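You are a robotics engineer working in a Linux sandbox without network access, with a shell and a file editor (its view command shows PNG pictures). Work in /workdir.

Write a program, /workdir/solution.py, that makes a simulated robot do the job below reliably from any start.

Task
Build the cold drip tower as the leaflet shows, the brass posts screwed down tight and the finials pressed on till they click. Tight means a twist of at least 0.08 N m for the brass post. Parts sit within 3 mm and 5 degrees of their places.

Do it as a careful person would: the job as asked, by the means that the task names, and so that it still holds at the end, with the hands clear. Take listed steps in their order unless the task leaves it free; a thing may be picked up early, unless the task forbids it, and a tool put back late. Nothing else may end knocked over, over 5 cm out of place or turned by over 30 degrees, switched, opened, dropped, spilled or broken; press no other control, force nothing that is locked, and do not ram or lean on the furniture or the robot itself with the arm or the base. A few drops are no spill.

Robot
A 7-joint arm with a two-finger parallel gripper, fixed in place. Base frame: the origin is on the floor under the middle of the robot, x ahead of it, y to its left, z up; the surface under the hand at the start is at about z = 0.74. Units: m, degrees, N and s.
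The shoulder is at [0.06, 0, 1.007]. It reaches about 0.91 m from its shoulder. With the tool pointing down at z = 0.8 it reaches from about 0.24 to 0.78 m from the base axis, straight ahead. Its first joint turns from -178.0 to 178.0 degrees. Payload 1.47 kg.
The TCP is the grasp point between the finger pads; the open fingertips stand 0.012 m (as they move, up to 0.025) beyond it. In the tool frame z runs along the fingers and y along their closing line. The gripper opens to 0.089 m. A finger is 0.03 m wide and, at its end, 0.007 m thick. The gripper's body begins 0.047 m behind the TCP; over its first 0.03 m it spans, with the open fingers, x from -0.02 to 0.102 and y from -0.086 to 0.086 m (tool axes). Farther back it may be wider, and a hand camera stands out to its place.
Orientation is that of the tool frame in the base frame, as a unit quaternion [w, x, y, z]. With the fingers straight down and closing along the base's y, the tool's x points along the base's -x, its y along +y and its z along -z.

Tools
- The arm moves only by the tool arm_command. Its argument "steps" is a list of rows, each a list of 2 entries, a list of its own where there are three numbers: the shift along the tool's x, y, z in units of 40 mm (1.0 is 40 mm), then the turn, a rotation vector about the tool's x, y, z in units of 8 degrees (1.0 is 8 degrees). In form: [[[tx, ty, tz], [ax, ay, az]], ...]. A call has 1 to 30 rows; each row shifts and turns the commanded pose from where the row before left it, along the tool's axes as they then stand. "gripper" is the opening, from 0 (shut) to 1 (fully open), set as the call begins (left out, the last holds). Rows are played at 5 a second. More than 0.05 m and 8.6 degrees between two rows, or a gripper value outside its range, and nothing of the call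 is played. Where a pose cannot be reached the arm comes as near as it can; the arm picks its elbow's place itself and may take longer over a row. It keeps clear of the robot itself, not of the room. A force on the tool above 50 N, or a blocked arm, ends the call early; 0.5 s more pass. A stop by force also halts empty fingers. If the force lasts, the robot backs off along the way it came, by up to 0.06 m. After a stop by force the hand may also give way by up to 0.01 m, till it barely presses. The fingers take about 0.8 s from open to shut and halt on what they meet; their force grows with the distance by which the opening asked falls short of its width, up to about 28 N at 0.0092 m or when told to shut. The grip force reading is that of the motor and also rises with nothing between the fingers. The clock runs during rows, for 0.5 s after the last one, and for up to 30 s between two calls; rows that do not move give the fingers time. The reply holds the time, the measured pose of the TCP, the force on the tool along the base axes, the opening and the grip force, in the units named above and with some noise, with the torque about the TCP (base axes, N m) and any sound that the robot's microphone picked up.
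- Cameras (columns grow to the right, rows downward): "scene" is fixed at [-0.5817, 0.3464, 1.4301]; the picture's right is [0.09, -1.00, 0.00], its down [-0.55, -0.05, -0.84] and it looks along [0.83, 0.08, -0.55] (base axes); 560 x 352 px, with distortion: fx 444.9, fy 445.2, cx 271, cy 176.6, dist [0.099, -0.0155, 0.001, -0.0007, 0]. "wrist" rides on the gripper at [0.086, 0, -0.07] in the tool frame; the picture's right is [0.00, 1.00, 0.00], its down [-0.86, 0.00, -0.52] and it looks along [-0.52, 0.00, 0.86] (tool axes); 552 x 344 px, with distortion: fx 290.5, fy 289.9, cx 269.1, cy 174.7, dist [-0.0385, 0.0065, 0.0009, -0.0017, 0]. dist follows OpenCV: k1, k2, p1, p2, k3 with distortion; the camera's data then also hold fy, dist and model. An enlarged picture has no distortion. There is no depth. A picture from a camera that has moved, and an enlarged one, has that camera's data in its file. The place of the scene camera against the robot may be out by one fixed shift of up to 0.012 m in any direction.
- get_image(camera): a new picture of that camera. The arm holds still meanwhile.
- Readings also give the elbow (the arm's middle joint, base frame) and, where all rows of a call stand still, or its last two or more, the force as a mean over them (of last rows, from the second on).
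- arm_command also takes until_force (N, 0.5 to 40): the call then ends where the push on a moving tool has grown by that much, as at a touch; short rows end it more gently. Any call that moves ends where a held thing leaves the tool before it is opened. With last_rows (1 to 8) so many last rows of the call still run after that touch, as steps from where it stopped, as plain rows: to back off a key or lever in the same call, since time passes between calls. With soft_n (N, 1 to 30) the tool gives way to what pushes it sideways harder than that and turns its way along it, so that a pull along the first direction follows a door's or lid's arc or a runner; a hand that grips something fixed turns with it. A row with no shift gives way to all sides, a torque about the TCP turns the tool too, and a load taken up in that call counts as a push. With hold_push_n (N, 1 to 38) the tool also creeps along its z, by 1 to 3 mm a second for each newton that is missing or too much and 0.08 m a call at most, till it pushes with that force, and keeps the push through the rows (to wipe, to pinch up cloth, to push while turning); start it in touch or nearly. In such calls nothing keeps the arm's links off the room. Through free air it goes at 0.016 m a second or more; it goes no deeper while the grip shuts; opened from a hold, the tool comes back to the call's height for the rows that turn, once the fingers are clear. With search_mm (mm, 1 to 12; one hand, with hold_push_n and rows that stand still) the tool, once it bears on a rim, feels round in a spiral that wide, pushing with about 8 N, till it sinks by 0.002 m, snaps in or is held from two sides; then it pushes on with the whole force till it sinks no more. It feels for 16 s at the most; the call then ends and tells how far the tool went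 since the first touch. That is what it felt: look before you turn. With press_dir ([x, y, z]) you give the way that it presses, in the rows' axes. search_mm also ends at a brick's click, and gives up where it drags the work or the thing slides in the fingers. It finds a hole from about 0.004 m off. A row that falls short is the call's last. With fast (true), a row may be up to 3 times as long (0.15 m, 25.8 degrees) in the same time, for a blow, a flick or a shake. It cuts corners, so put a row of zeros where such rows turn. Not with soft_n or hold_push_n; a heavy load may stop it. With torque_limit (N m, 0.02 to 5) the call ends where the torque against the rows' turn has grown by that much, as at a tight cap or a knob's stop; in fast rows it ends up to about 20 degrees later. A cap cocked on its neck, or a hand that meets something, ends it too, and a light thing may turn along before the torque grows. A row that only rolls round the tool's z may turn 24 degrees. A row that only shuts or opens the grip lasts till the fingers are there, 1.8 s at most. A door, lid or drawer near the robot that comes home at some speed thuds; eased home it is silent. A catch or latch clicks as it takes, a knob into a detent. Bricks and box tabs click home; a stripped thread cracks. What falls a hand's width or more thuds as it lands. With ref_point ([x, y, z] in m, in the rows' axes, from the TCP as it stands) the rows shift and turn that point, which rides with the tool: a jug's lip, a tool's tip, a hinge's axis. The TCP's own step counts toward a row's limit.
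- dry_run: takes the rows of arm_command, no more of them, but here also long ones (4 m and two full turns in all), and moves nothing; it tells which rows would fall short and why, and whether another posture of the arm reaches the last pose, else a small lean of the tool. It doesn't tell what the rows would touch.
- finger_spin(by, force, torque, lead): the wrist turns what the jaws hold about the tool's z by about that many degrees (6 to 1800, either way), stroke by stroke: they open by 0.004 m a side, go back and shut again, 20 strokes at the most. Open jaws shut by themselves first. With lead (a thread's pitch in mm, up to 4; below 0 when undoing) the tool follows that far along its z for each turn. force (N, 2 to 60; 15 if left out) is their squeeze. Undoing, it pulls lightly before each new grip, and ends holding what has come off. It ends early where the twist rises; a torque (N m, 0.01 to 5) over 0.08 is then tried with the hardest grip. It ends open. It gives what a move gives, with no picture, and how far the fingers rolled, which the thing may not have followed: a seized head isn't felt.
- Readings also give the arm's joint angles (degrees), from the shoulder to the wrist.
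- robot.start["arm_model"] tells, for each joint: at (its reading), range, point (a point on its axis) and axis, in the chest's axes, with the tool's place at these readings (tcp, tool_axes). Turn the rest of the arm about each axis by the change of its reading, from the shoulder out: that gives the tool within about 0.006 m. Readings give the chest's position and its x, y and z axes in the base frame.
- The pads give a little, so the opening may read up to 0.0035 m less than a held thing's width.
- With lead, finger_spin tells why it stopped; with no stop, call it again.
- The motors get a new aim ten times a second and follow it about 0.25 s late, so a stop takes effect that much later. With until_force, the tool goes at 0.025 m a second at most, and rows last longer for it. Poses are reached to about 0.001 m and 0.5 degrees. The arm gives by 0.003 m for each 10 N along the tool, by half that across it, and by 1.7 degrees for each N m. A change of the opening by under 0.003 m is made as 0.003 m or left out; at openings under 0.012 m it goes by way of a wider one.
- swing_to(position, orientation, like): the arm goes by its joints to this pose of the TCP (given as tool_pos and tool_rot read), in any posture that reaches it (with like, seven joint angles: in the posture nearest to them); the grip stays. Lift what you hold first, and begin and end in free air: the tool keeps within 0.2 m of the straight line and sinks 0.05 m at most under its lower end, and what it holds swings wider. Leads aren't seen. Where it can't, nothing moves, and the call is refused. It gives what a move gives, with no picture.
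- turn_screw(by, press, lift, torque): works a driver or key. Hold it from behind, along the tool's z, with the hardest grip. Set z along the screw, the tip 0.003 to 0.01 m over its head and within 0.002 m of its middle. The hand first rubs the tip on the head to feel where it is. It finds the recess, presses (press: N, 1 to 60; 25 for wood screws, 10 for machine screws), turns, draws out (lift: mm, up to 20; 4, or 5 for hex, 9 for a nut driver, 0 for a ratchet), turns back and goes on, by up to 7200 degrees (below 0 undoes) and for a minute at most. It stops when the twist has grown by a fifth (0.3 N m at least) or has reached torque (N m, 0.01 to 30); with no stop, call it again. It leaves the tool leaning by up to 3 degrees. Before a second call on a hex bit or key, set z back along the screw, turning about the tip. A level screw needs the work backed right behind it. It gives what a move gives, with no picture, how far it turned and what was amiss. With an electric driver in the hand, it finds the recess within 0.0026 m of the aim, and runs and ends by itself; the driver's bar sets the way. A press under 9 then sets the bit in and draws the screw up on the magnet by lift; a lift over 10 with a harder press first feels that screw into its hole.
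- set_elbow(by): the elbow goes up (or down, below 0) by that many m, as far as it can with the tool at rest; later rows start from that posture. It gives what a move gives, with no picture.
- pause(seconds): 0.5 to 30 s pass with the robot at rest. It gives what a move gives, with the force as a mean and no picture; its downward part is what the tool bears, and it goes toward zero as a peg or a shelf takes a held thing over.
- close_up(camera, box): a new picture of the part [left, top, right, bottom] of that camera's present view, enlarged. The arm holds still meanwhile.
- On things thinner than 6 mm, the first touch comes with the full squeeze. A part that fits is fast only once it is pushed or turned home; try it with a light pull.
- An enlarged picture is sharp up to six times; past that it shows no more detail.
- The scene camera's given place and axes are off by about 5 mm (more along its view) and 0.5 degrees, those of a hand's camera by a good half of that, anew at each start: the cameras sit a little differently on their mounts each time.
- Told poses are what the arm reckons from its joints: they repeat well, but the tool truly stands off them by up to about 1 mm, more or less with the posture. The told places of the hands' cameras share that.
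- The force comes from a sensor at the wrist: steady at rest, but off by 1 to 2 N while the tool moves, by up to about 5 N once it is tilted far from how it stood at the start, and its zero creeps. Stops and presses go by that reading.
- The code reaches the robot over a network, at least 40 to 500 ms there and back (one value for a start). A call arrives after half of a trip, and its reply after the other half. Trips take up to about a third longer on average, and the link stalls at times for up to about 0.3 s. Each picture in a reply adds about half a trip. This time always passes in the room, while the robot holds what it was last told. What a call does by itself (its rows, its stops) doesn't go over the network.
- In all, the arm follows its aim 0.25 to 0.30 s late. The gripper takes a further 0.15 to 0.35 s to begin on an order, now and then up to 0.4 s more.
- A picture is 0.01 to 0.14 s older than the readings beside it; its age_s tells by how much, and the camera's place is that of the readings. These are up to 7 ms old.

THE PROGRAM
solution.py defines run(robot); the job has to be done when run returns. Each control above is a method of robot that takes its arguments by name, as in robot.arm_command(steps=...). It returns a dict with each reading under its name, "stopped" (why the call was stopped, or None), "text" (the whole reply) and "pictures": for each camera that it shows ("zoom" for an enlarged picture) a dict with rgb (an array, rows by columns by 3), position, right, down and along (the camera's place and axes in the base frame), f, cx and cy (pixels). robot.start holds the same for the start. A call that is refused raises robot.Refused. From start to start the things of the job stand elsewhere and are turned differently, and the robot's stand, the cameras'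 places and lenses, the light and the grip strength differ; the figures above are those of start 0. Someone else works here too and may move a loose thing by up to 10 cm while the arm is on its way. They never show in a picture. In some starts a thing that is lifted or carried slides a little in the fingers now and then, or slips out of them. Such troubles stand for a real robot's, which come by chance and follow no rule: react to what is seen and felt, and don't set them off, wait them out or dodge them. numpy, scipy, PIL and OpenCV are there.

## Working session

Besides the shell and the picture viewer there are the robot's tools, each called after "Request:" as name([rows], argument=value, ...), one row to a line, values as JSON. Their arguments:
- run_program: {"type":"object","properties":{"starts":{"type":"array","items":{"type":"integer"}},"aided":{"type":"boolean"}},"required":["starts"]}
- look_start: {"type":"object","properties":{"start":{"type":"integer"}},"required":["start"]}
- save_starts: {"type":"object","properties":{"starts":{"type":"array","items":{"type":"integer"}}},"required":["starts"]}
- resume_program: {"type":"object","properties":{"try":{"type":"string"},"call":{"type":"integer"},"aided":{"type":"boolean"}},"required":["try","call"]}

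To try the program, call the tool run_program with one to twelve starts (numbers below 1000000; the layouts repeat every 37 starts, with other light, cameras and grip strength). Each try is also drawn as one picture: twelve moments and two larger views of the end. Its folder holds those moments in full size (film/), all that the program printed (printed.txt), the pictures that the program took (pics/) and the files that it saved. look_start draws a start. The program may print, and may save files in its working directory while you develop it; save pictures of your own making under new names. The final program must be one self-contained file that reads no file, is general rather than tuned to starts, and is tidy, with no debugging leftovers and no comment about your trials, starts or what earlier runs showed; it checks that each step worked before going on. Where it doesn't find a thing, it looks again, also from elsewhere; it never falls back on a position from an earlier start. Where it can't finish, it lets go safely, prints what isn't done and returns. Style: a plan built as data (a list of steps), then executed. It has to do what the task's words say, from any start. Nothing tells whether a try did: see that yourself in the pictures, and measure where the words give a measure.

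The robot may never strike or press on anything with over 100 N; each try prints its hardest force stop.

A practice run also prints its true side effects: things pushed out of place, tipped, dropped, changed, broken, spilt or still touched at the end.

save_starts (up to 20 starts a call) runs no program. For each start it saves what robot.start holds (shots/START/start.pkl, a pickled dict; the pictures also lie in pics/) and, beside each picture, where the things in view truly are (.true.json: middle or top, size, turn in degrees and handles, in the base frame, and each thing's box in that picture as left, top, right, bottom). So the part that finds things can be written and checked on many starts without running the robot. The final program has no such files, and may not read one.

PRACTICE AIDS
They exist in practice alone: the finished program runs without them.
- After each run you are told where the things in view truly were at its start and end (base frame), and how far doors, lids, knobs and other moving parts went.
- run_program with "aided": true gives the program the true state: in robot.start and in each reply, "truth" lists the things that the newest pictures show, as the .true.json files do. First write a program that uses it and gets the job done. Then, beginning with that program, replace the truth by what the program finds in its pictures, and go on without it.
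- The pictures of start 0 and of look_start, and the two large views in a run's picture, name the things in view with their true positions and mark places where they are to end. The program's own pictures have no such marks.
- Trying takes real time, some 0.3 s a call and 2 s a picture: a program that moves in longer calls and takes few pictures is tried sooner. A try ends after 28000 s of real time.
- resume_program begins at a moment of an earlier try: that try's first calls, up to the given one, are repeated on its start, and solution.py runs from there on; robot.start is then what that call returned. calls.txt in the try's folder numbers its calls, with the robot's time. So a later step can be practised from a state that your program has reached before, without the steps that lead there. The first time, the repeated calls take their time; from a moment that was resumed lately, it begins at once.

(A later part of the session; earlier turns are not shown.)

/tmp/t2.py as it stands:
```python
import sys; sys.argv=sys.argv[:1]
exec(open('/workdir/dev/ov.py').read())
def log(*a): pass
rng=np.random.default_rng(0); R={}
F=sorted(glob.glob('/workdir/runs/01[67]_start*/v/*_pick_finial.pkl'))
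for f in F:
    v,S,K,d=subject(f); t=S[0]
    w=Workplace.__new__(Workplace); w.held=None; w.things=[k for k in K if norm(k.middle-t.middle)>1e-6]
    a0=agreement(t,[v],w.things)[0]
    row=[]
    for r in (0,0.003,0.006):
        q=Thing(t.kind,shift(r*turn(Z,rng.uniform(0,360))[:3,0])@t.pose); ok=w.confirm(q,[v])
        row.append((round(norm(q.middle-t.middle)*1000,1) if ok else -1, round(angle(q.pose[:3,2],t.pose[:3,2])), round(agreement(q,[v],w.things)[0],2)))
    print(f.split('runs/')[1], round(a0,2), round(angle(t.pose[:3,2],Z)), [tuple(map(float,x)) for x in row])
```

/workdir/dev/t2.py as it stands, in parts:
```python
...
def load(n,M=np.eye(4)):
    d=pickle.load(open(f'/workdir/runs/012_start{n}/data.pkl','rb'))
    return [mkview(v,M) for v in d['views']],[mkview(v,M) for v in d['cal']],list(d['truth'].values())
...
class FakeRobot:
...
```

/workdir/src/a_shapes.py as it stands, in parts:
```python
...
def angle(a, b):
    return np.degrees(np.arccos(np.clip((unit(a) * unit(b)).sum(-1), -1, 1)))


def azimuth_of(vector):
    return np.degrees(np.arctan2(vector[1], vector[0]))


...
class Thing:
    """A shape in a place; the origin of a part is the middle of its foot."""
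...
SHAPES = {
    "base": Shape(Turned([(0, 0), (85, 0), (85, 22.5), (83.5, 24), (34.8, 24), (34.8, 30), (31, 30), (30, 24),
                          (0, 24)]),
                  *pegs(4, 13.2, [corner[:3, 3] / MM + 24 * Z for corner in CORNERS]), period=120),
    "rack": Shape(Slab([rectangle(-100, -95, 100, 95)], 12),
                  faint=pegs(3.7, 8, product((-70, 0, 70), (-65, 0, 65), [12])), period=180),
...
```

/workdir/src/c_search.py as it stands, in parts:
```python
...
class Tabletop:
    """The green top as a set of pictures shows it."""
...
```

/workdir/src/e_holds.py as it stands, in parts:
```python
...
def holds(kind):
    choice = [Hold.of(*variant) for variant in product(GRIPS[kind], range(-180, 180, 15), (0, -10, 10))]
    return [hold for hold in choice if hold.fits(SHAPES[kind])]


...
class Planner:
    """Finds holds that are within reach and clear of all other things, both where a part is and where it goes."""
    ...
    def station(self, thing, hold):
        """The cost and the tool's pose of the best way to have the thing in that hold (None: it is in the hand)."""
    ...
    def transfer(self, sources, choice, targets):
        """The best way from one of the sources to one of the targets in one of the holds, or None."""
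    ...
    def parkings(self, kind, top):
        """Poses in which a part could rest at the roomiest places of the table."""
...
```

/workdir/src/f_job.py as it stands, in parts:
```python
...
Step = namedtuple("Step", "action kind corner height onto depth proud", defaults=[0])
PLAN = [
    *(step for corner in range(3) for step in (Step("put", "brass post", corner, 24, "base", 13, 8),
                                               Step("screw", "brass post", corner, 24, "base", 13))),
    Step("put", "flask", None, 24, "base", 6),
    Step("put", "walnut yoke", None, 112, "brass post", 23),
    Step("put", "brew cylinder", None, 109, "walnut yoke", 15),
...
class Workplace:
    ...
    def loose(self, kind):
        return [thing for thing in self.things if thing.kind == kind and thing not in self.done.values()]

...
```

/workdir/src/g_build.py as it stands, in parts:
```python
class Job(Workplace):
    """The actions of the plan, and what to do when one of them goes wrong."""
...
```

```bash
cd /workdir; cat src/f_job.py src/h_run.py
```

```text
# ---------------------------------------------------------------- the plan

# Lengths in mm: the height of the part's foot in the finished tower, how far it slides over or into the part
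# that it goes onto, and how far it may still stand proud after the step.
Step = namedtuple("Step", "action kind corner height onto depth proud", defaults=[0])
PLAN = [
    *(step for corner in range(3) for step in (Step("put", "brass post", corner, 24, "base", 13, 8),
                                               Step("screw", "brass post", corner, 24, "base", 13))),
    Step("put", "flask", None, 24, "base", 6),
    Step("put", "walnut yoke", None, 112, "brass post", 23),
    Step("put", "brew cylinder", None, 109, "walnut yoke", 15),
    Step("put", "sieve", None, 144, "brew cylinder", 34),
    Step("put", "spreader", None, 179, "sieve", 8),
    *(Step("put", "black post", corner, 124, "brass post", 11) for corner in range(3)),
    Step("put", "maple yoke", None, 229, "black post", 23),
    *(step for corner in range(3) for step in (Step("put", "finial", corner, 241, "black post", 11, 5),
                                               Step("press", "finial", corner, 241, "black post", 11))),
    Step("put", "valve", None, 211, "maple yoke", 30),
    Step("put", "water cylinder", None, 250, "valve", 10),
    Step("put", "lid", None, 311, "water cylinder", 7),
]
ATTEMPTS = 10
TIGHT = 0.12
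TOUCH = 5

# Rings of views round the robot: radius, azimuths, slant, distance.
SURVEY = [(0.64, np.linspace(-66, 106, 8), -10, 0.43), (0.25, np.linspace(95, -55, 6), 22, 0.5)]
# Views of the base that show how the camera sits on its mount: azimuth, slant, distance, shift to the side.
CALIBRATION = [(145, 50, 0.3, 0.05), (-145, 8, 0.28, -0.05), (-120, 31, 0.25, 0.07), (-60, 31, 0.35, -0.12),
               (0, 31, 0.25, -0.05), (60, 31, 0.35, 0.12), (120, 31, 0.25, 0)]
# Rounds of a search: the least agreement, and whether things are taken to stand as usual, to lie, or to lean.
ROUNDS = [(0.7, 0), (0.55, 0), (0.55, 1), (SEEN, 1), (SEEN, 2), (0.45, 0)]
STRICT_ROUNDS = [(0.7, 0), (0.7, 1)]


def describe(step):
    return f"{step.action} the {step.kind}" + ("" if step.corner is None else f" at corner {step.corner + 1}")


class Blocked(Trouble):
    """The hand can't get there; nothing has moved."""


class Workplace:
    """What stands where and what the hand holds; moves and looks that keep this up to date."""

    def __init__(self, robot):
        self.hand = Hand(robot)
        self.arm = self.hand.arm
        self.things, self.done, self.pushes = [], {}, []
        self.faults = self.surveys = 0
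        self.top = self.held = self.hold = self.taken = self.doubt = self.refuge = None

    @property
    def base(self):
        for thing in self.things:
            if thing.kind == "base":
                return thing
        raise Trouble("the base isn't found")

    @property
    def tower(self):
        return [self.base, *dict.fromkeys(self.done.values())]

    def loose(self, kind):
        return [thing for thing in self.things if thing.kind == kind and thing not in self.done.values()]

    def lacking(self, kind):
        return KINDS[kind].count - sum(thing.kind == kind for thing in [*self.things, self.held] if thing)

    def besides(self, *things):
        return [thing for thing in [*self.things, self.held] if thing and thing not in things]

    def forget(self, thing):
        self.things.remove(thing)
        self.done = {step: part for step, part in self.done.items() if part is not thing}

    def bearing(self, point):
        return azimuth_of(point - self.arm.foot)

    def surprise(self, point, words):
        """The trouble to raise when things near the point need a new look."""
        self.doubt = np.r_[point[:2], TABLE]
        return Trouble(words)

    # ---- moving

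    def check_grip(self):
        """Follows the held part with the tool. One that has slipped is gone, or caught again where it is thinner."""
        part, hand = self.held, self.hand
        if not part:
            return
        part.pose = hand.tool @ inverse(self.hold.pose)
        if hand.opening < self.hold.width - 0.006:
            hand.call("pause", seconds=1)
            log('   LOST', part.kind, part.middle, 'foot', round(part.skin[:, 2].min() - TABLE, 3), 'inset', round(self.top.inset(part.middle), 3), 'from tower', round(norm((part.middle - self.base.middle)[:2]), 3), 'opening', hand.opening)  #DEV
            if hand.opening < 0.004:
                self.held = None
                raise self.surprise(part.middle, f"the {part.kind} slipped out of the fingers")
            self.hold = self.hold.sunk(part.shape, unit(-hand.tool[2, :3] * (X + Z)), hand.opening + 0.001)
            self.taken, part.pose = (self.hold, hand.tool), hand.tool @ inverse(self.hold.pose)
            raise Trouble(f"the {part.kind} slid through the fingers")

    def move(self, legs, **options):
        stopped = self.hand.follow(legs, **options)["stopped"]
        self.check_grip()
        if stopped:
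            raise self.surprise(self.hand.tool[:3, 3], f"the arm was stopped ({stopped})")

    def slide(self, goal, stride=0.02):
        """Goes straight to the goal and makes sure that it is there."""
        for enough in (0.0005, 0.0008, 0.002, 0.003):
            miss = max(norm(self.hand.tool[:3, 3] - goal[:3, 3]), 0.001 * norm(rotation_vector(self.hand.tool, goal)))
            if miss < enough:
                return
            if enough > 0.001:
                log('   slide miss', round(miss, 4), self.hand.joints)  #DEV
                self.hand.raise_elbow()
            self.move([[self.hand.tool, goal]], stride=stride)
        raise Trouble("the arm fell short")

    def feel(self, goal, force, stride=0.004):
        """Goes toward the goal till it meets that force; returns how far short of it the tool has stayed."""
        way = unit(goal[:3, 3] - self.hand.tool[:3, 3])
        self.hand.follow([[self.hand.tool, goal]], stride, until_force=force)
        self.check_grip()
        return (goal[:3, 3] - self.hand.tool[:3, 3]) @ way

    def withdraw(self):
        """Goes back the way it came, if the hand is among things."""
        if self.refuge is not None:
            refuge, self.refuge = self.refuge, None
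            self.move([[self.hand.tool, refuge]], stride=0.012)

    def hazard(self, legs):
        """How much could go wrong if the held part fell on the way: from high up, near the edge, onto the tower."""
        tools = np.array([pose for leg in legs for pose in paced(leg, 0.01)])
        places = (tools @ inverse(self.hold.pose))[:, :3, 3]
        over = norm((places - self.base.middle)[:, :2]) < 0.11
        return ((places[:, 2] - TABLE + 0.02) * (1 + 8 * np.exp(-self.top.inset(places) / 0.05) + 2 * over)).sum()

    def carrying_route(self, goal):
        """The least hazardous way for the held part: direct, or low to some place beside the tower first."""
        start, arm = self.hand.tool, self.arm
        load = carry(inverse(self.hold.pose), self.held.shape.skin)
        balls = np.vstack([hand_balls(self.hand.opening), np.pad(load, ((0, 0), (0, 1)))])
        floor = 0.09 if any(map(self.lacking, KINDS)) else 0.025
        routes = [route(arm, start, self.hand.joints, goal, balls, self.things, floor)]
        for azimuth in range(0, 360, 45) if goal[2, 3] > start[2, 3] + 0.08 else ():
            spot = self.base.middle + 0.18 * turn(Z, azimuth)[:3, 0]
            via = shift(spot - carry(goal, load).mean(0) + 0.04 * Z) @ goal
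            if first := route(arm, start, self.hand.joints, via, balls, self.things, floor):
                via = first[1][-1]
                second = route(arm, via, arm.solve(via[None])[0][0], goal, balls, self.things, floor)
                routes.append(second and first[:2] + second)
        return min(filter(None, routes), key=self.hazard, default=None)

    def travel(self, goal, opening=0.0):
        """Goes to the goal over all that stands in the way; an empty hand takes that opening."""
        self.withdraw()
        hand = self.hand
        balls = hand_balls(hand.opening if self.held else opening)
        column = np.array([shift(rise * Z) @ goal for rise in (0, 0.03, 0.06)])
        if gaps(self.arm, column, balls, self.things)[2].min() < 0:
            raise Blocked("there is no room for the hand")
        legs = self.carrying_route(goal) if self.held else route(
            self.arm, hand.tool, hand.joints, goal, np.vstack([balls, hand_balls(hand.opening)]), self.things,
            0.16 if self.loose("leaflet") else 0.27)
        if legs is None:
            raise Blocked("there is no free way for the hand")
        if self.held: log('   carry', len(legs), round(self.hazard(legs), 2))  #DEV
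        hand.raise_elbow()
        self.move(legs[:-1], stride=0.03 if self.held else 0.045)
        hand.raise_elbow()
        if not self.held:
            hand.grip(opening)
        self.move([[hand.tool, goal]], stride=0.03)

    # ---- looking

    def wide_view(self):
        view = self.hand.wide_view()
        return view.without([self.held]) if self.held else view

    def views_from(self, choices, take):
        """A view from the first free pose of each choice."""
        views = []
        for poses in choices:
            for pose in poses:
                try:
                    self.travel(pose)
                except Blocked:
                    continue
                views.append(take())
                break
        return views

    def survey(self, offset):
        return self.views_from(
            ([self.hand.looking(self.arm.foot + radius * turn(Z, azimuth)[:3, 0], azimuth, slant, distance + more)
              for more in (0, 0.06, 0.12)]
             for radius, azimuths, slant, distance in SURVEY for azimuth in azimuths + offset), self.wide_view)

    def views_round(self, point, slants, take):
        return self.views_from(
            ([self.hand.looking(point, self.bearing(point) + share * azimuth, slant, distance) @ shift(-0.04 * X)
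              for share, slant, distance in product((1, 1.4, 0.5), slants, (0.32, 0.4, 0.48))]
             for azimuth in (-110, 0, 110)), take)

    def calibrate(self, enough):
        """Finds the camera's true place on the hand, and with it the base's studs."""
        base, hand = self.base, self.hand
        views = self.views_from(
            ([hand.looking(base.middle, self.bearing(base.middle) + azimuth, slant * share, distance) @ shift(side * Y)
              for share in (1, 0.6)] for azimuth, slant, distance, side in CALIBRATION),
            lambda: hand.view([base], 0.02))
        best = best_calibration(base, views)
        log('calibrated', len(views), round(best.value, 3), best.mount[:3, 3] * 1000, rotation_vector(np.eye(4), best.mount))  #DEV
        dump('cal', views, self)  #DEV
        if len(views) < 3 or best.value < enough:
            raise Trouble("the base isn't seen clearly")
        base.pose, hand.mount = best.base.pose, best.mount

    def search(self, kinds, views, centre, radius, rounds):
        """Adds the lacking things that the views show."""
        for (least, oddness), kind in product(rounds, kinds):
            if self.lacking(kind) and not (oddness and (SHAPES[kind].period or kind == "cup")):
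                tilts = [USUAL_TILTS.get(kind, [0]), SHAPES[kind].stable_tilts, range(12, 180, 12)][oddness]
                rises = (-0.024, -0.012, 0, 0.01) if oddness == 2 else (0,)
                search = Search(kind, views, self.top, self.things, fallen=oddness > 0)
                self.things += search.find(centre, radius, tilts, self.lacking(kind), least, rises)
                log(' search', kind, least, oddness, self.lacking(kind), [round(float(v), 2) for v, _ in search.matches[:6]])  #DEV

    def begin(self):
        for offset, enough in ((0, 0.9), (12, 0.85), (-6, 0.7)):
            views = self.survey(offset)
            self.top, self.things = Tabletop(views), []
            self.search(["base", "leaflet"], views, self.arm.foot, 0.95, ROUNDS)
            try:
                self.calibrate(enough)
            except Trouble as trouble:
                print(f"Looking again: {trouble}.")
                continue
            for view in views:
                view.pose = view.told @ self.hand.mount
            for leaflet in self.loose("leaflet"):
                fit([leaflet], views, LEVEL)
            self.search(KINDS, views, self.arm.foot, 0.95, ROUNDS)
            dump('survey', views, self)  #DEV
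            return
        raise Trouble("the base isn't found")

    def confirm(self, thing, views):
        """Whether the views show a loose thing about where it was; its pose is brought up to date."""
        trial, others = copy(thing), self.besides(thing)
        realign(trial, views, others, 0.008)
        value = settle(trial, views, others, 3, 0.3)
        log('   confirm', thing.kind, round(value, 2), (trial.middle - thing.middle) * 1000)  #DEV
        if value > FAINT:
            realign(trial, views, others, 0.002)
            thing.pose = trial.pose
        return value > FAINT

    def follow_tower(self, views):
        """Brings the place of the base, and of all that is built on it, up to date if it has clearly changed."""
        tower, others, base = self.tower, self.besides(*self.tower), copy(self.base)

        def moved(pose):
            return [Thing(thing.kind, pose @ inverse(tower[0].pose) @ thing.pose) for thing in tower]

        def likeness(pose):
            parts = moved(pose)
            return np.mean([agreement(part, views, parts + others)[0] for part in parts[:4]])

        for span in (0.012, 0.004):
            realign(base, views, others + tower[1:], span)
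        if agreement(base, views, others + tower[1:])[0] < 0.6:
            found = Search("base", views, self.top, others).find(base.middle, 0.15, [0], 1, FAINT)
            base = found[0] if found else base
        place = shift(base.middle - tower[0].middle) @ tower[0].pose
        trial = moved(max((place @ turn(Z, yaw) for yaw in range(-60, 60, 2)), key=likeness))
        fit(trial, views, LEVEL, others)
        log('   tower', round(likeness(tower[0].pose), 2), round(likeness(trial[0].pose), 2), (trial[0].middle - self.base.middle) * 1000, rotation_vector(self.base.pose, trial[0].pose))  #DEV
        if likeness(trial[0].pose) > max(SEEN, likeness(tower[0].pose) + 0.05):
            for thing, seen in zip(tower, trial):
                thing.pose = seen.pose

    def check_things(self, views):
        """Forgets the things that the views should show and don't."""
        if in_sight(self.base, views, []) > 1.5:
            self.follow_tower(views)
        for thing in self.besides(self.held, self.base):
            if in_sight(thing, views, self.besides(thing)) > 1.2:
                if thing in self.done.values():
                    there = agreement(thing, views, self.things, slack=0.002)[0] > GONE
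                    log('   built', thing.kind, agreement(thing, views, self.things, slack=0.002))  #DEV
                else:
                    there = self.confirm(thing, views)
                if not there:
                    self.forget(thing)


def run(robot):
    job = Job(robot)
    try:
        job.begin()
        save(job)  #DEV
        job.carry_out(PLAN)
    except Trouble as trouble:
        print(f"Can't begin: {trouble}.")
    job.stand_clear()
    left = [describe(step) for step in PLAN if step not in job.done]
    print(f"Not done: {'; '.join(left)}." if left else "The tower is built.")
    log('END', left[:1], 'real', round(time.time() - _T0), 'cpu', round(time.process_time()), 'rss', resource.getrusage(resource.RUSAGE_SELF).ru_maxrss // 1024)  #DEV
```

```bash
cd /workdir; cat src/a_shapes.py; ls runs/024_start43 runs/024_start43/s; cat dev/hooks.py dev/lg.sh dev/res.sh
```

```text
"""Builds the cold drip tower of the leaflet.

The wrist camera finds every thing by matching the edges of a model of it. The steps of PLAN are then done
one by one: look again, choose a hold that is free at both ends, carry, set down by touch, check.
Lengths are in metres and angles in degrees, except that shapes and holds are written in millimetres.
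"""
from collections import Counter, namedtuple
from contextlib import suppress
from copy import copy
from dataclasses import dataclass, replace
from functools import cache, cached_property, partial
from itertools import product

import cv2
import numpy as np
from scipy.ndimage import maximum_filter1d, uniform_filter1d
from scipy.spatial.transform import Rotation, Slerp

cv2.setNumThreads(1)

MM = 0.001
TABLE = 0.74
X, Y, Z = np.eye(3)


# ---------------------------------------------------------------- poses (4 x 4 matrices)

def shift(offset):
    pose = np.eye(4)
    pose[:3, 3] = offset
    return pose


def turn(axis, degrees=1.0):
    pose = np.eye(4)
    pose[:3, :3] = Rotation.from_rotvec(np.radians(degrees) * np.asarray(axis)).as_matrix()
    return pose


def inverse(pose):
    return np.linalg.inv(pose)


def carry(poses, points):
    """The points as moved by a pose, or by each of several."""
    return points @ np.swapaxes(poses[..., :3, :3], -1, -2) + poses[..., None, :3, 3]


def norm(vectors):
    return np.linalg.norm(vectors, axis=-1)


def unit(vectors):
    return vectors / np.maximum(norm(vectors), 1e-12)[..., None]


def rotation_vector(start, end):
    return Rotation.from_matrix(start[:3, :3].T @ end[:3, :3]).as_rotvec(degrees=True)


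def angle(a, b):
    return np.degrees(np.arccos(np.clip((unit(a) * unit(b)).sum(-1), -1, 1)))


def azimuth_of(vector):
    return np.degrees(np.arctan2(vector[1], vector[0]))


def spread_out(items, count):
    """About that many of the items, from all over them."""
    return items[np.arange(len(items)) * 0.618 % 1 * len(items) < count]


def spaced(start, end, step):
    """Middles of equal pieces, none longer than step, of the line from start to end."""
    count = max(1, int(np.ceil(np.linalg.norm(np.subtract(end, start)) / step)))
    return np.linspace(start, end, 2 * count + 1)[1::2]


# ---------------------------------------------------------------- solids

class Outline:
    """Signed distance to closed plane curves, negative inside."""
    MARGIN = 100

    def __init__(self, loops):
        corners = np.vstack(loops)
        self.cell = max(0.25, np.ptp(corners, axis=0).max() / 500)
        self.low = corners.min(0) - self.MARGIN
        size = ((corners.max(0) + self.MARGIN - self.low) / self.cell).astype(int)
        inside = np.zeros(size[::-1], np.uint8)
        cv2.fillPoly(inside, [np.int32(16 * (loop - self.low) / self.cell) for loop in loops], 1, shift=4)
        outer, inner = (cv2.distanceTransform(m, cv2.DIST_L2, 5) for m in (1 - inside, inside))
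        self.table = np.float16((outer - inner + inside) * self.cell)

    def __call__(self, a, b):
        column, row = (((v / MM - low) / self.cell + 0.5).astype(int).clip(0, size - 1)
                       for v, low, size in zip((a, b), self.low, self.table.shape[::-1]))
        return self.table[row, column].astype(float) * MM


class Turned:
    """A body of revolution about z; the profile (r, z) runs with the material on its left.

    Each short piece of its edges is a row of four vectors: place, run, and the normals of the faces that meet.
    """

    def __init__(self, profile, place=np.eye(4), glass=False):
        profile = np.array(profile, float)
        self.place, self.glass = place, glass
        self.outline = Outline([profile, profile * [-1, 1]])
        step = np.clip(np.ptp(profile, axis=0).max() / 20, 1.5, 4)
        normals = unit(np.diff(profile, axis=0))[:, ::-1] * [1, -1]
        edges = []
        for corner, before, after in zip(profile[1:], normals, normals[1:]):
            around = spaced(0, 2 * np.pi, min(step / corner[0], 0.4))
            level = self.swept([2 * np.pi * corner[0] / len(around), 0], around + np.pi / 2)
            edges.append([self.swept(corner, around), level, self.swept(before, around), self.swept(after, around)])
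        around, half = np.radians(np.arange(0, 360, 7.5)), np.radians(3.75)
        for start, end, normal in zip(profile, profile[1:], normals):
            points = spaced(start, end, step)
            for point in points:
                edges.append([self.swept(point, around), self.swept((end - start) / len(points), around),
                              self.swept(normal, around - half), self.swept(normal, around + half)])
        self.edges = np.concatenate([np.stack(edge, 1) for edge in edges])

    @staticmethod
    def swept(point, around):
        return np.column_stack([point[0] * np.cos(around), point[0] * np.sin(around), point[1] + 0 * around])

    def distance(self, points):
        return self.outline(np.hypot(points[..., 0], points[..., 1]), points[..., 2])


class Slab:
    """A plate from z = 0 to its thickness; the loops (x, y) run with the material on their left."""

    def __init__(self, loops, thickness, place=np.eye(4)):
        loops = [np.array(loop, float) for loop in loops]
        self.place, self.half, self.glass = place, thickness * MM / 2, False
        self.outline = Outline(loops)
        step = max(3, np.ptp(loops[0], axis=0).max() / 40)
        edges = []
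        for loop in loops:
            corners = np.column_stack([loop, np.zeros(len(loop))])
            ends = np.roll(corners, -1, axis=0)
            normals = np.cross(unit(ends - corners), Z)
            for start, end, normal, before in zip(corners, ends, normals, np.roll(normals, 1, axis=0)):
                points, heights = spaced(start, end, step), spaced(0, thickness, step)
                for point in points:
                    edges.append([point, (end - start) / len(points), normal, -Z])
                    edges.append([point + thickness * Z, (end - start) / len(points), normal, Z])
                edges += [[start + z * Z, thickness / len(heights) * Z, before, normal] for z in heights]
        self.edges = np.array(edges)

    def distance(self, points):
        beside = self.outline(points[..., 0], points[..., 1])
        above = np.abs(points[..., 2] - self.half) - self.half
        return np.minimum(np.maximum(beside, above), 0) + np.hypot(beside.clip(0), above.clip(0))


class Shape:
    """A solid made of pieces, and of faint ones that aren't looked for in pictures.

    It looks the same after a turn by `period` about z (0: after any turn).
    """

    def __init__(self, *pieces, faint=(), period=0):
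        self.pieces, self.period = (*pieces, *faint), period
        edges = []
        for piece in pieces:
            placed = piece.edges @ piece.place[:3, :3].T
            placed[:, 0] = placed[:, 0] * MM + piece.place[:3, 3]
            edges.append(placed)
        self.points, self.ways, *self.normals = np.concatenate(edges).transpose(1, 0, 2)
        self.sharp = angle(*self.normals) > 35
        self.outward = unit(sum(self.normals))
        self.skin = self.points[np.unique(np.round(self.points / 0.006), axis=0, return_index=True)[1]]
        self.core = 0.35 * self.skin.mean(0) + 0.65 * spread_out(self.skin, 17)
        self.filling = 0.15 * self.skin.mean(0) + 0.85 * spread_out(self.skin, 50)
        self.height = self.points[:, 2].max()
        self.radius = norm(self.points[:, :2]).max()
        self.size = np.hypot(2 * self.radius, self.height)

    def distance(self, points, with_glass=True):
        return np.min([piece.distance((points - piece.place[:3, 3]) @ piece.place[:3, :3])
                       for piece in self.pieces if with_glass or not piece.glass], axis=0)

    def resting(self, tilt):
        """Its pose on a level support at z = 0, with its middle over the origin."""
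        pose = turn(Y, tilt) @ shift(-self.height / 2 * Z)
        return shift(-carry(pose, self.points)[:, 2].min() * Z) @ pose

    @cached_property
    def stable_tilts(self):
        """The tilts at which it stays on a level support; upright comes first."""
        tilts = [0]
        if not self.period:
            section = np.float32([norm(self.points[:, :2]), self.points[:, 2]]).T
            hull = cv2.approxPolyDP(cv2.convexHull(np.vstack([section, section * np.float32([-1, 1])])), 3e-4, True)
            mass = [0, self.skin[:, 2].mean()]
            for start, end in zip(hull[:, 0], np.roll(hull[:, 0], -1, axis=0)):
                way = unit(end - start)
                tilt = np.degrees(np.arctan2(abs(way[1]), way[0]))
                footing = min(way @ (mass - start), way @ (end - mass))
                if way[1] > -0.01 and way[0] < 0.99 and footing > 0.08 * self.resting(tilt)[2, 3]:
                    tilts.append(tilt)
        return tilts

    def yaws(self, tilt, step):
        """Turns about the vertical, `step` apart, that give all the ways it can look at that tilt."""
        return spaced(0, self.period or (360 if 1 < tilt < 179 else 0), step)


@dataclass(eq=False)
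class Thing:
    """A shape in a place; the origin of a part is the middle of its foot."""
    kind: str
    pose: np.ndarray

    @property
    def shape(self):
        return SHAPES[self.kind]

    @property
    def middle(self):
        return self.pose[:3, 3] + self.pose[:3, 2] * self.shape.height / 2

    @property
    def skin(self):
        return carry(self.pose, self.shape.skin)

    def distance(self, points, with_glass=True):
        return self.shape.distance((points - self.pose[:3, 3]) @ self.pose[:3, :3], with_glass)


def arc(radius, first, last, centre=(0, 0)):
    around = np.radians(spaced(first, last, min(20, 170 / radius)))
    return np.column_stack([np.cos(around), np.sin(around)]) * radius + centre


def rectangle(left, near, right, far):
    return [(left, near), (right, near), (right, far), (left, far)]


def pegs(radius, height, feet):
    peg = Turned([(0, 0), (radius, 0), (radius, height - 1), (radius - 1, height), (0, height)])
    for foot in feet:
        peg.place = shift(np.array(foot) * MM)
        yield copy(peg)


def post(shoulder):
    top = shoulder + 23
    return Shape(Turned([(0, 14), (4.5, 14), (4.5, 0), (8.4, 0), (9, 0.6), (9, shoulder - 0.6), (8.4, shoulder),
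                         (4, shoulder), (4, top - 2), (2.5, top), (0, top)]))


def yoke(bore):
    arm = np.vstack([arc(31.5, -60, -24.4), [(28.7, -13), (62, -13)], arc(13, -90, 90, (62, 0)),
                     [(62, 13), (28.7, 13)], arc(31.5, 24.4, 60)])
    thirds = [turn(Z, degrees)[:2, :2].T for degrees in (0, 120, 240)]
    holes = [arc(5, 360, 0, (62, 0)) @ third for third in thirds]
    return Shape(Slab([np.vstack([arm @ third for third in thirds]), arc(bore, 360, 0), *holes], 12), period=120)


CORNERS = [turn(Z, degrees) @ shift(62 * MM * X) for degrees in (0, 120, 240)]
SHAPES = {
    "base": Shape(Turned([(0, 0), (85, 0), (85, 22.5), (83.5, 24), (34.8, 24), (34.8, 30), (31, 30), (30, 24),
                          (0, 24)]),
                  *pegs(4, 13.2, [corner[:3, 3] / MM + 24 * Z for corner in CORNERS]), period=120),
    "rack": Shape(Slab([rectangle(-100, -95, 100, 95)], 12),
                  faint=pegs(3.7, 8, product((-70, 0, 70), (-65, 0, 65), [12])), period=180),
    "leaflet": Shape(Slab([rectangle(-210, 0, 210, 300)], 3, turn(X, 60)),
                     Slab([rectangle(-210, 0, 210, 186)], 2), period=360),
    "robot": Shape(Turned([(0, 0), (70, 0), (70, 180), (95, 220), (95, 320), (0, 320)])),
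    "cup": Shape(Turned([(0, 0), (30, 0), (30, 7), (16, 7), (16, 37), (10.5, 37), (10.5, 7), (0, 7)])),
    "brass post": post(88),
    "black post": post(105),
    "walnut yoke": yoke(17.7),
    "maple yoke": yoke(9.8),
    "flask": Shape(Turned([(0, 0), (26.5, 0), (28, 1.5), (28, 45.5), (20, 62), (20, 72), (17.3, 72), (17, 62),
                           (0, 62)])),
    "brew cylinder": Shape(Turned([(0, 0), (16.5, 0), (16.5, 15), (27, 15), (27, 69), (23.6, 69), (23.6, 19),
                                   (0, 19)], glass=True),
                           Turned([(27, 20), (27, 18), (27.5, 18), (27.5, 23), (27, 23), (27, 20)])),
    "sieve": Shape(Turned([(0, 0), (20.3, 0), (22, 2), (22, 34), (27, 34), (27, 43), (19.5, 43), (18.4, 42),
                           (18.2, 3), (0, 3)])),
    "spreader": Shape(Turned([(0, 0), (17.5, 0), (17.5, 8), (24, 8), (24, 17), (0, 17)])),
    "finial": Shape(Turned([(0, 12), (4.3, 12), (4.3, 1.2), (5.5, 0), (8.5, 0), (9, 0.5), (9, 12.5), (8.5, 12.5),
                            (10.5, 16.5), (10.5, 22), (8, 27), (3.5, 29), (0, 29)])),
    "valve": Shape(Turned([(0, 0), (1.5, 0), (3, 13), (8, 13), (9, 14), (9, 30), (19, 30), (19, 38.4), (18.4, 39),
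                           (6, 39), (6, 47.5), (4.5, 49), (0, 49)])),
    "water cylinder": Shape(Turned([(7, 5), (7, 0), (29, 0), (29, 10), (7, 10), (7, 5)]),
                            Turned([(29, 10), (29, 68), (26.3, 68), (26.3, 10)], glass=True)),
    "lid": Shape(Turned([(0, 0), (25, 0), (25, 6.6), (28.9, 6.6), (28.9, 11.8), (28, 13), (8, 13), (10, 19), (10, 27),
                         (8, 29), (0, 29)])),
}
runs/024_start43:
again526.pkl
again596.pkl
again705.pkl
again737.pkl
again767.pkl
cal.pkl
calls.txt
film
film.png
log.txt
pics
printed.txt
s
solution.py
survey.pkl
v

runs/024_start43/s:
136.pkl
154.pkl
167.pkl
185.pkl
196.pkl
214.pkl
226.pkl
246.pkl
265.pkl
284.pkl
301.pkl
319.pkl
337.pkl
354.pkl
372.pkl
394.pkl
416.pkl
427.pkl
447.pkl
456.pkl
495.pkl
504.pkl
553.pkl
564.pkl
571.pkl
715.pkl
745.pkl
785.pkl
802.pkl
820.pkl
835.pkl
850.pkl
866.pkl
882.pkl


import pickle, time, resource, os
np.set_printoptions(precision=2, suppress=True, linewidth=200)
_T0 = time.time()
_LOG = open('log.txt', 'w')
_N = [0]
_NAMES = {'amber flask': 'flask', 'steel sieve': 'sieve', 'china spreader': 'spreader', 'drip valve': 'valve', 'walnut lid': 'lid', 'brass finial': 'finial'}
def log(*a): print(*a, file=_LOG, flush=True)
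def packview(v): return dict(png=cv2.imencode('.png', v.rgb)[1], f=v.f, centre=v.centre, told=v.told, pose=v.pose, open=np.packbits(v.open))
def dump(name, views, job, **more):
    pickle.dump(dict(views=[packview(v) for v in views], things=[(t.kind, t.pose) for t in job.things], mount=job.hand.mount,
                     corners=job.top.corners, colour=job.top.colour, start={k: v for k, v in job.hand.robot.start.items() if k != 'pictures'},
                     held=job.held and (job.held.kind, job.held.pose), tool=job.hand.tool, truth=job.hand.reading.get('truth'),
                     done=[(tuple(s), job.things.index(t)) for s, t in job.done.items()], **more), open(f'{name}.pkl', 'wb'))
def show(name, view, things, job, blockers=None):
    _N[0] += 1
    os.makedirs('v', exist_ok=True)
    name = f'v/{_N[0]:03d}_{name}_{things[0].kind.replace(" ", "")}'
    dump(name, [view], job, subject=[(t.kind, t.pose) for t in things])
    m = view.rgb.copy()
    for t in things:
        P, W = contour(t, view.eye, job.besides() if blockers is None else blockers)
        for u in view.project(P)[::2]:
            if np.abs(u).max() < 5000: cv2.circle(m, tuple(np.int32(u * 16)), 8, (255, 0, 255), -1, cv2.LINE_AA, 4)
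        near = [k for k in job.hand.reading.get('truth') or [] if _NAMES.get(k['name'], k['name']) == t.kind and 'centre' in k]
        if near and name.count('seat') == 0:
            k = min(near, key=lambda k: norm(k['centre'] - t.middle))
            log('      truth-est', name, (k['centre'] - t.middle) * 1000, 'tilt', k.get('tilt'), round(angle(t.pose[:3, 2], Z), 1))
    cv2.imwrite(name + '.jpg', m[..., ::-1])
def save(job):
    os.makedirs('s', exist_ok=True)
    pickle.dump(dict(things=[(t.kind, t.pose) for t in job.things], mount=job.hand.mount, corners=job.top.corners, colour=job.top.colour,
                     held=job.held and (job.held.kind, job.held.pose), hold=job.hold and (job.hold.pose, job.hold.pinch, job.hold.width, job.hold.wide, 0), first=job.taken and job.taken[1], doubt=job.doubt, refuge=job.refuge,
                     start=job.hand.robot.start, calls=job.hand.calls,
                     done=[(tuple(s), job.things.index(t)) for s, t in job.done.items()]), open(f's/{job.hand.calls}.pkl', 'wb'))
def restore(robot, path):
    d = pickle.load(open(path, 'rb'))
    now = robot.start
    class R:
        start, Refused = d['start'], robot.Refused
        def __getattr__(s, k): return getattr(robot, k)
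    job = Job(R())
    job.hand.reading = {**d['start'], **now}
    job.hand.mount, job.hand.calls = d['mount'], d['calls']
    job.top = Tabletop.__new__(Tabletop); job.top.corners, job.top.colour = d['corners'], d['colour']
    job.things = [Thing(k, p) for k, p in d['things']]
    job.done = {Step(*s): job.things[i] for s, i in d['done']}
    job.held, job.hold, job.doubt, job.refuge = d['held'] and Thing(*d['held']), d['hold'] and Hold(*d['hold']), d['doubt'], d['refuge']
    job.taken = job.hold, d['first']
    job.hand.call('pause', seconds=0.5)
    return job
#!/bin/bash
# lg.sh RUN [from-pattern] [n]
grep -v "^ search\|slide miss\|^joint\|^elbow\|^chest\|^strokes\|^stopped\|^fing\|^open\|^ft_\|truth-est" /workdir/runs/$1/log.txt | sed -n "/${2:-.}/,\$p" | sed 's/stopped in row [0-9]*: the force on the tool changed.*/F/; s/  */ /g; s/0000000[0-9]*//' | cut -c1-190 | head -${3:-60}
#!/bin/bash
# res.sh RUN CALL
cat > /tmp/res.py <<F

def run(robot):
    job = restore(robot, '/workdir/runs/$1/s/$2.pkl')
    job.carry_out(PLAN)
    job.stand_clear()
    print('left', [describe(step) for step in PLAN if step not in job.done])
F
/workdir/build.sh /tmp/res.py
```

```bash
cd /workdir; cat > /tmp/a.py <<'E'
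import sys; sys.argv=sys.argv[:1]
exec(open('/workdir/dev/t2.py').read())
def state(path):
    d=pickle.load(open('/workdir/runs/'+path,'rb')); r=FakeRobot(0); r.start=d['start']; w=Job(r)
    w.hand.mount=d['mount']; w.top=Tabletop.__new__(Tabletop); w.top.corners,w.top.colour=d['corners'],d['colour']
    w.things=[Thing(k,p) for k,p in d['things']]; w.done={Step(*s):w.things[i] for s,i in d['done']}
    return w,d
E
cp /tmp/a.py dev/st.py
cat > /tmp/b.py <<'E'
exec(open('/workdir/dev/st.py').read())
for p in ['024_start43/s/564.pkl','024_start45/s/565.pkl']:
    w,d=state(p)
    for t in w.things:
        if t not in w.done.values(): print(t.kind,t.pose[:3,3],round(angle(t.pose[:3,2],Z),1), azimuth_of(t.pose[:3,2]))
    print([ (k['name'],k.get('centre'),k.get('tilt')) for k in d['start']['truth'] if 'valve' in k['name']])
    goal=w.goal(PLAN[-3]); pl=Planner(w.arm,w.things); v=w.loose('valve')[0]
    H=holds('valve')
    a=[pl.station(v,h)[0] for h in H]; b=[pl.station(goal,h)[0] for h in H]
    print(len(H),np.isfinite(a).sum(),np.isfinite(b).sum())
    P=pl.parkings('valve',w.top); print(len(P),[ (p.middle,round(angle(p.pose[:3,2],Z))) for p in P[::4]], SHAPES['valve'].stable_tilts)
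    print([bool(pl.transfer([v],H,[p])) for p in P]); print([bool(pl.transfer([p],H,[goal])) for p in P])
E
python3 /tmp/b.py; cat src/d_motion.py
```

```text
base [ 0.4593 -0.0895  0.74  ] 0.0 -52.82078910711229
leaflet [ 0.722  -0.2106  0.74  ] 0.0 -145.40762837404492
rack [0.5039 0.2112 0.74  ] 0.0 26.258701359124696
cup [0.3241 0.0809 0.74  ] 0.0 161.7055580424341
lid [0.5913 0.3846 0.74  ] 0.0 106.04913276131802
water cylinder [0.3167 0.279  0.74  ] 0.0 22.81556540352886
valve [0.362  0.1883 0.74  ] 0.0 -38.796410515973
[('drip valve', [0.363, 0.187, 0.764], 0)]
72 23 0
34 [(array([0.2943, 0.406 , 0.7645]), 180), (array([0.2943, 0.406 , 0.7536]), 60), (array([0.2943, 0.406 , 0.7536]), 60), (array([0.2943, 0.406 , 0.7625]), 144), (array([0.2943, 0.406 , 0.7625]), 144), (array([ 0.2943, -0.4075,  0.7536]), 60), (array([ 0.2943, -0.4075,  0.7536]), 60), (array([ 0.2943, -0.4075,  0.7625]), 144), (array([ 0.2943, -0.4075,  0.7625]), 144)] [0, np.float32(180.0), np.float32(59.74356), np.float32(143.83192)]
[False, True, True, True, True, True, True, True, True, False, False, False, False, False, False, False, False, False, True, True, True, True, True, True, True, True, False, False, False, False, False, False, False, False]
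[False, False, False, False, False, False, False, False, False, False, False, False, False, False, False, False, False, False, False, False, False, False, False, False, False, False, False, False, False, False, False, False, False, False]
base [0.4104 0.06   0.74  ] 0.0 166.6907298672549
leaflet [0.6214 0.0317 0.74  ] 0.0 88.8226093372924
rack [0.4136 0.386  0.74  ] 0.0 170.42999531277707
cup [0.2752 0.2301 0.74  ] 0.0 -149.9148817324216
lid [0.3701 0.2108 0.74  ] 0.0 107.93165608078883
water cylinder [0.2547 0.0186 0.74  ] 0.0 169.92358998633244
valve [0.4547 0.2053 0.74  ] 0.0 106.50718765424058
[('drip valve', [0.454, 0.206, 0.764], 0)]
72 21 0
34 [(array([ 0.445 , -0.2674,  0.7645]), 180), (array([ 0.445 , -0.2674,  0.7536]), 60), (array([ 0.445 , -0.2674,  0.7536]), 60), (array([ 0.445 , -0.2674,  0.7625]), 144), (array([ 0.445 , -0.2674,  0.7625]), 144), (array([ 0.325 , -0.3865,  0.7536]), 60), (array([ 0.325 , -0.3865,  0.7536]), 60), (array([ 0.325 , -0.3865,  0.7625]), 144), (array([ 0.325 , -0.3865,  0.7625]), 144)] [0, np.float32(180.0), np.float32(59.74356), np.float32(143.83192)]
[False, True, True, True, True, True, True, True, True, False, False, False, False, False, False, False, False, False, True, True, True, True, True, True, True, True, False, False, False, False, False, False, False, False]
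[False, False, False, False, False, False, False, False, False, False, False, False, False, False, False, False, False, False, False, False, False, False, False, False, False, False, False, False, False, False, False, False, False, False]


# ---------------------------------------------------------------- the arm and the room round it

class Trouble(Exception):
    """Something did not go as meant; the step may be tried again."""


class Arm:
    """The arm's kinematics, for postures with the elbow up and the joints well within their ranges."""
    LOWEST = np.array([-170, -55, 0, 24, -110, 12, -180])
    HIGHEST = np.array([170, 100, 0, 158, 110, 155, 180])
    ROLL_LIMIT = 162

    def __init__(self, start):
        model, chest = start["arm_model"], np.array(start["chest axes"]).T
        self.at = np.array(model["at"])
        self.points = np.array(model["point"]) @ chest.T + start["chest position"]
        self.axes = unit(np.array(model["axis"]) @ chest.T)
        self.tcp = chest @ model["tcp"] + start["chest position"]
        self.tool_axes = Rotation.from_matrix(chest @ np.array(model["tool_axes"]).T).as_matrix()
        self.foot = np.r_[self.points[0, :2], TABLE]

    def forward(self, joints):
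        """For each set of joint angles: the tool's pose, a point on each joint's axis, and those axes."""
        rotation, offset = np.tile(np.eye(3), (len(joints), 1, 1)), np.zeros((len(joints), 3))
        points, axes = [], []
        for point, axis, change in zip(self.points, self.axes, np.radians(joints - self.at).T[..., None, None]):
            points.append(rotation @ point + offset)
            axes.append(rotation @ axis)
            skew = np.cross(np.eye(3), axis)
            rotation = rotation @ (np.eye(3) + np.sin(change) * skew + (1 - np.cos(change)) * (skew @ skew))
            offset = points[-1] - rotation @ point
        tools = np.tile(np.eye(4), (len(joints), 1, 1))
        tools[:, :3, :3], tools[:, :3, 3] = rotation @ self.tool_axes, rotation @ self.tcp + offset
        return tools, np.stack(points, 1), np.stack(axes, 1)

    def solve(self, tools):
        """Joint angles for the tool's poses, and whether they reach them (whatever the last joint's range)."""
        place, way, used = tools[:, :3, 3], tools[:, :3, 2], [0, 1, 3, 4, 5]
        wrist = place - 0.2 * way - self.foot
        joints = np.tile([0.0, 15, 0, 100, 0, 65, 0], (len(tools), 1))
        joints[:, 0] = np.degrees(np.arctan2(wrist[:, 1], wrist[:, 0]))
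        for _ in range(16):
            now, points, axes = self.forward(joints)
            error = np.hstack([place - now[:, :3, 3], 0.3 * (way - now[:, :3, 2])])
            if np.abs(error).max(initial=0) < 1e-4:
                break
            slope = np.concatenate([np.cross(axes, now[:, None, :3, 3] - points),
                                    0.3 * np.cross(axes, now[:, None, :3, 2])], 2)[:, used]
            step = np.linalg.solve(slope @ slope.transpose(0, 2, 1) + 1e-4 * np.eye(5), slope @ error[..., None])
            joints[:, used] += np.degrees(step / np.maximum(1, np.abs(step).max(1, keepdims=True) / 0.4))[..., 0]
            joints = joints.clip(self.LOWEST, self.HIGHEST)
        along_x, along_y, _ = np.einsum("nij,ni->jn", now[:, :3, :3], tools[:, :3, 0])
        joints[:, 6] = np.degrees(np.arctan2(along_y, along_x))
        return joints, norm(error) < 0.001

    def forearm(self, joints):
        """Balls (x, y, z, radius) that fill the forearm and the wrist."""
        _, points, axes = self.forward(joints)
        centres = [points[:, 4] - back * axes[:, 4] for back in np.arange(0.05, 0.36, 0.05)]
        centres += [points[:, 5] + side * axes[:, 5] for side in (-0.035, 0.035)]
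        return np.dstack([np.stack(centres, 1), np.full((len(joints), len(centres)), 0.065)])


def hand_balls(opening):
    """Balls (x, y, z, radius) that fill the hand, in the tool frame."""
    rim = [(0, -40), (0, -32), (0, -24), (0, -16), (0, -8), (0, 0), (3.5, 0), (7.2, 0), (8, -7), (8, -14), (13, -19),
           (13, -27), (14, -36)]
    pads = finger_sections(opening, np.array(rim) * MM, 5).reshape(-1, 3)
    half, tip = opening / 2 / MM, fingertip(opening) / MM
    quarter = [(6, half + 13, tip - 48, 13), (6, half + 22, tip - 60, 13), (0, 38 + 0.72 * half, -68, 19),
               (10, 8, -59, 14), (10, 25, -59, 14), (10, 42, -59, 14), (0, 25, -85, 33), (0, 15, -120, 42)]
    balls = [(x * a, y * b, z, r) for x, y, z, r in quarter for a in (-1, 1) for b in (-1, 1)]
    balls += [(0, 0, -160, 48), (0, 0, -200, 52), (0, 0, -245, 56), (0, 0, -280, 50), (62, 0, -98, 16)]
    balls += [(x, y, z, r) for x, z, r in ((88, -78, 25), (-47, -82, 21), (-47, -108, 21)) for y in (-7, 7)]
    return np.vstack([np.pad(pads, ((0, 0), (0, 1))), np.unique(balls, axis=0) * MM])


def gaps(arm, tools, balls, obstacles):
    """For each pose of the tool: its joint angles, whether it is reached, and the gaps to the table and obstacles."""
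    joints, reached = arm.solve(tools)
    forearm = arm.forearm(joints)
    centres = np.hstack([carry(tools, balls[:, :3]), forearm[..., :3]])
    radii = np.hstack([np.tile(balls[:, 3], (len(tools), 1)), forearm[..., 3]])
    columns = [(centres[..., 2] - radii).min(1) - TABLE]
    for obstacle in [Thing("robot", shift(arm.foot)), *obstacles]:
        distances = norm(centres - obstacle.middle) - obstacle.shape.size / 2 - radii
        near = distances < 0.04
        distances[near] = obstacle.distance(centres[near]) - radii[near]
        columns.append(distances.min(1))
    return joints, reached, np.column_stack(columns)


def paced(path, stride):
    """Poses along a path, one row apart, closer together at its ends."""
    path = np.array(path)
    rotations = Rotation.from_matrix(path[:, :3, :3])
    turned = np.degrees((rotations[:-1].inv() * rotations[1:]).magnitude())
    marks = np.r_[0, np.cumsum(np.maximum(norm(np.diff(path[:, :3, 3], axis=0)) / stride, turned / 8) + 1e-6)]
    sizes = np.r_[0.5, np.ones(int(marks[-1])), 0.5] if marks[-1] > 0.3 else np.ones(1)
    at = (np.cumsum(sizes) / sizes.sum() * marks[-1]).clip(0, marks[-1])
    poses = np.array([shift([np.interp(mark, marks, path[:, i, 3]) for i in range(3)]) for mark in at])
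    poses[:, :3, :3] = Slerp(marks, rotations)(at).as_matrix()
    return list(poses)


def raised(arm, path, needed, balls, obstacles, floor):
    """The path as one arch, at least as high as needed and clear of the obstacles; None if the arm can't follow it."""
    path = path.copy()
    for _ in range(30):
        arch = np.minimum(np.maximum.accumulate(needed), np.maximum.accumulate(needed[::-1])[::-1])
        path[:, 2, 3] = np.maximum(needed, uniform_filter1d(maximum_filter1d(arch, 3), 3))
        _, reached, gap = gaps(arm, path, balls, obstacles)
        short = np.maximum(floor - gap[:, 0], 0.02 * (gap[:, 2:] < 0.02).any(1))
        if short.max() < 0.001:
            return path if reached[1:].all() and gap[1:, 1].min() > 0 else None
        needed = np.where(short > 0, path[:, 2, 3] + short, needed)
    return None


def route(arm, start, joints, goal, balls, obstacles, floor):
    """Three legs (up, across, down) with the joints turning evenly, and as low as can be; or None."""
    (last,), (reached,) = arm.solve(goal[None])
    if not reached or abs(last[6]) > arm.ROLL_LIMIT + 8:
        return None
    path = arm.forward(np.linspace(joints, last, 3 + int(np.abs(last - joints) @ [9, 9, 3, 9, 4, 4, 2] / 20)))[0]
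    path[0], path[-1] = start, goal
    heights = path[:, 2, 3]
    low = np.r_[heights[0], np.full(len(path) - 2, min(heights[0], heights[-1])), heights[-1]]
    for needed in (low, heights):
        if (across := raised(arm, path, needed, balls, obstacles, floor)) is not None:
            return [[start, across[0]], across, [across[-1], goal]]
    return None


class Hand:
    """The robot's controls and its latest readings."""
    STILL = [[0, 0, 0], [0, 0, 0]]

    def __init__(self, robot):
        self.robot, self.reading = robot, robot.start
        self.arm = Arm(robot.start)
        self.lens = robot.start["pictures"]["wrist"]
        self.camera = inverse(self.tool) @ camera_pose(self.lens)
        self.mount, self.asked = np.eye(4), None

    def call(self, control, **arguments):
        try:
            reply = getattr(self.robot, control)(**arguments)
        except self.robot.Refused as refusal:
            raise Trouble(f"{control} was refused: {refusal}") from None
        self.reading = {**self.reading, **reply}
        self.calls = getattr(self, 'calls', 0) + 1  #DEV
        if 'heard' in reply['text']: log('   HEARD', reply.get('heard'), control)  #DEV
        return reply

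    @property
    def tool(self):
        pose = shift(self.reading["tool_pos"])
        pose[:3, :3] = Rotation.from_quat(self.reading["tool_rot"], scalar_first=True).as_matrix()
        return pose

    @property
    def opening(self):
        return self.reading["opening"]

    @property
    def joints(self):
        return np.array(self.reading["joint angles"])

    def rows(self, poses):
        return [[((after[:3, 3] - before[:3, 3]) @ before[:3, :3] / 0.04).tolist(),
                 (rotation_vector(before, after) / 8).tolist()] for before, after in zip([self.tool, *poses], poses)]

    def follow(self, legs, stride=0.045, **options):
        """Plays the legs and waits for the arm to settle; stops at the first call that ends early."""
        rows = self.rows([pose for leg in legs for pose in paced(leg, stride)]) + [self.STILL] * 2
        for first in range(0, len(rows), 30):
            reply = self.call("arm_command", steps=rows[first:first + 30], **options)
            if reply["stopped"]:
                break
        return reply

    def grip(self, opening):
        if opening != self.asked:
            self.call("arm_command", steps=[self.STILL] * 4, gripper=min(1.0, opening / WIDEST))
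            self.asked = opening

    def raise_elbow(self):
        elbow = self.arm.forward(self.arm.solve(self.tool[None])[0])[1][0, 3]
        if norm(elbow - self.reading["elbow"]) > 0.035:
            self.call("set_elbow", by=0.3)

    def picture(self, middle=(0.5, 0.5), share=1.0):
        """An undistorted picture of that share of the wrist camera's view."""
        size = np.array(self.lens["rgb"].shape[1::-1]) - 1
        share = np.clip(share, 1 / 6, 1)
        low = np.clip(np.subtract(middle, share / 2), 0, 1 - share)
        box = [int(edge) for edge in np.r_[low * size, (low + share) * size]]
        return self.call("close_up", camera="wrist", box=box)["pictures"]["zoom"]

    def view(self, things, margin=0.012):
        """A view enlarged on the things."""
        camera = self.tool @ self.camera
        local = (np.vstack([thing.skin for thing in things]) - camera[:3, 3]) @ camera[:3, :3]
        corners = np.vstack([(local[:, :2] + side) / local[:, 2:].clip(0.02) for side in (-margin, margin)])
        pixels = corners * self.lens["f"] + [self.lens["cx"], self.lens["cy"]]
        shares = (pixels / self.lens["rgb"].shape[1::-1]).clip(0, 1)
        picture = self.picture((shares.min(0) + shares.max(0)) / 2, np.ptp(shares, axis=0).max())
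        return View(picture, self.tool, self.opening, self.mount)

    def wide_view(self):
        """All that the camera sees, in double detail."""
        whole, tiles = self.picture(), [self.picture(corner, 0.53) for corner in product((0, 1), (0, 1))]
        return View(stitched(whole, tiles), self.tool, self.opening, self.mount)

    def looking(self, point, azimuth, slant, distance):
        """The tool's pose that puts the camera that far from the point, looking at it."""
        camera = shift(point) @ turn(Z, azimuth) @ turn(Y, slant) @ shift(distance * Z) @ turn(unit(X - Y), 180)
        return camera @ inverse(self.camera)
```

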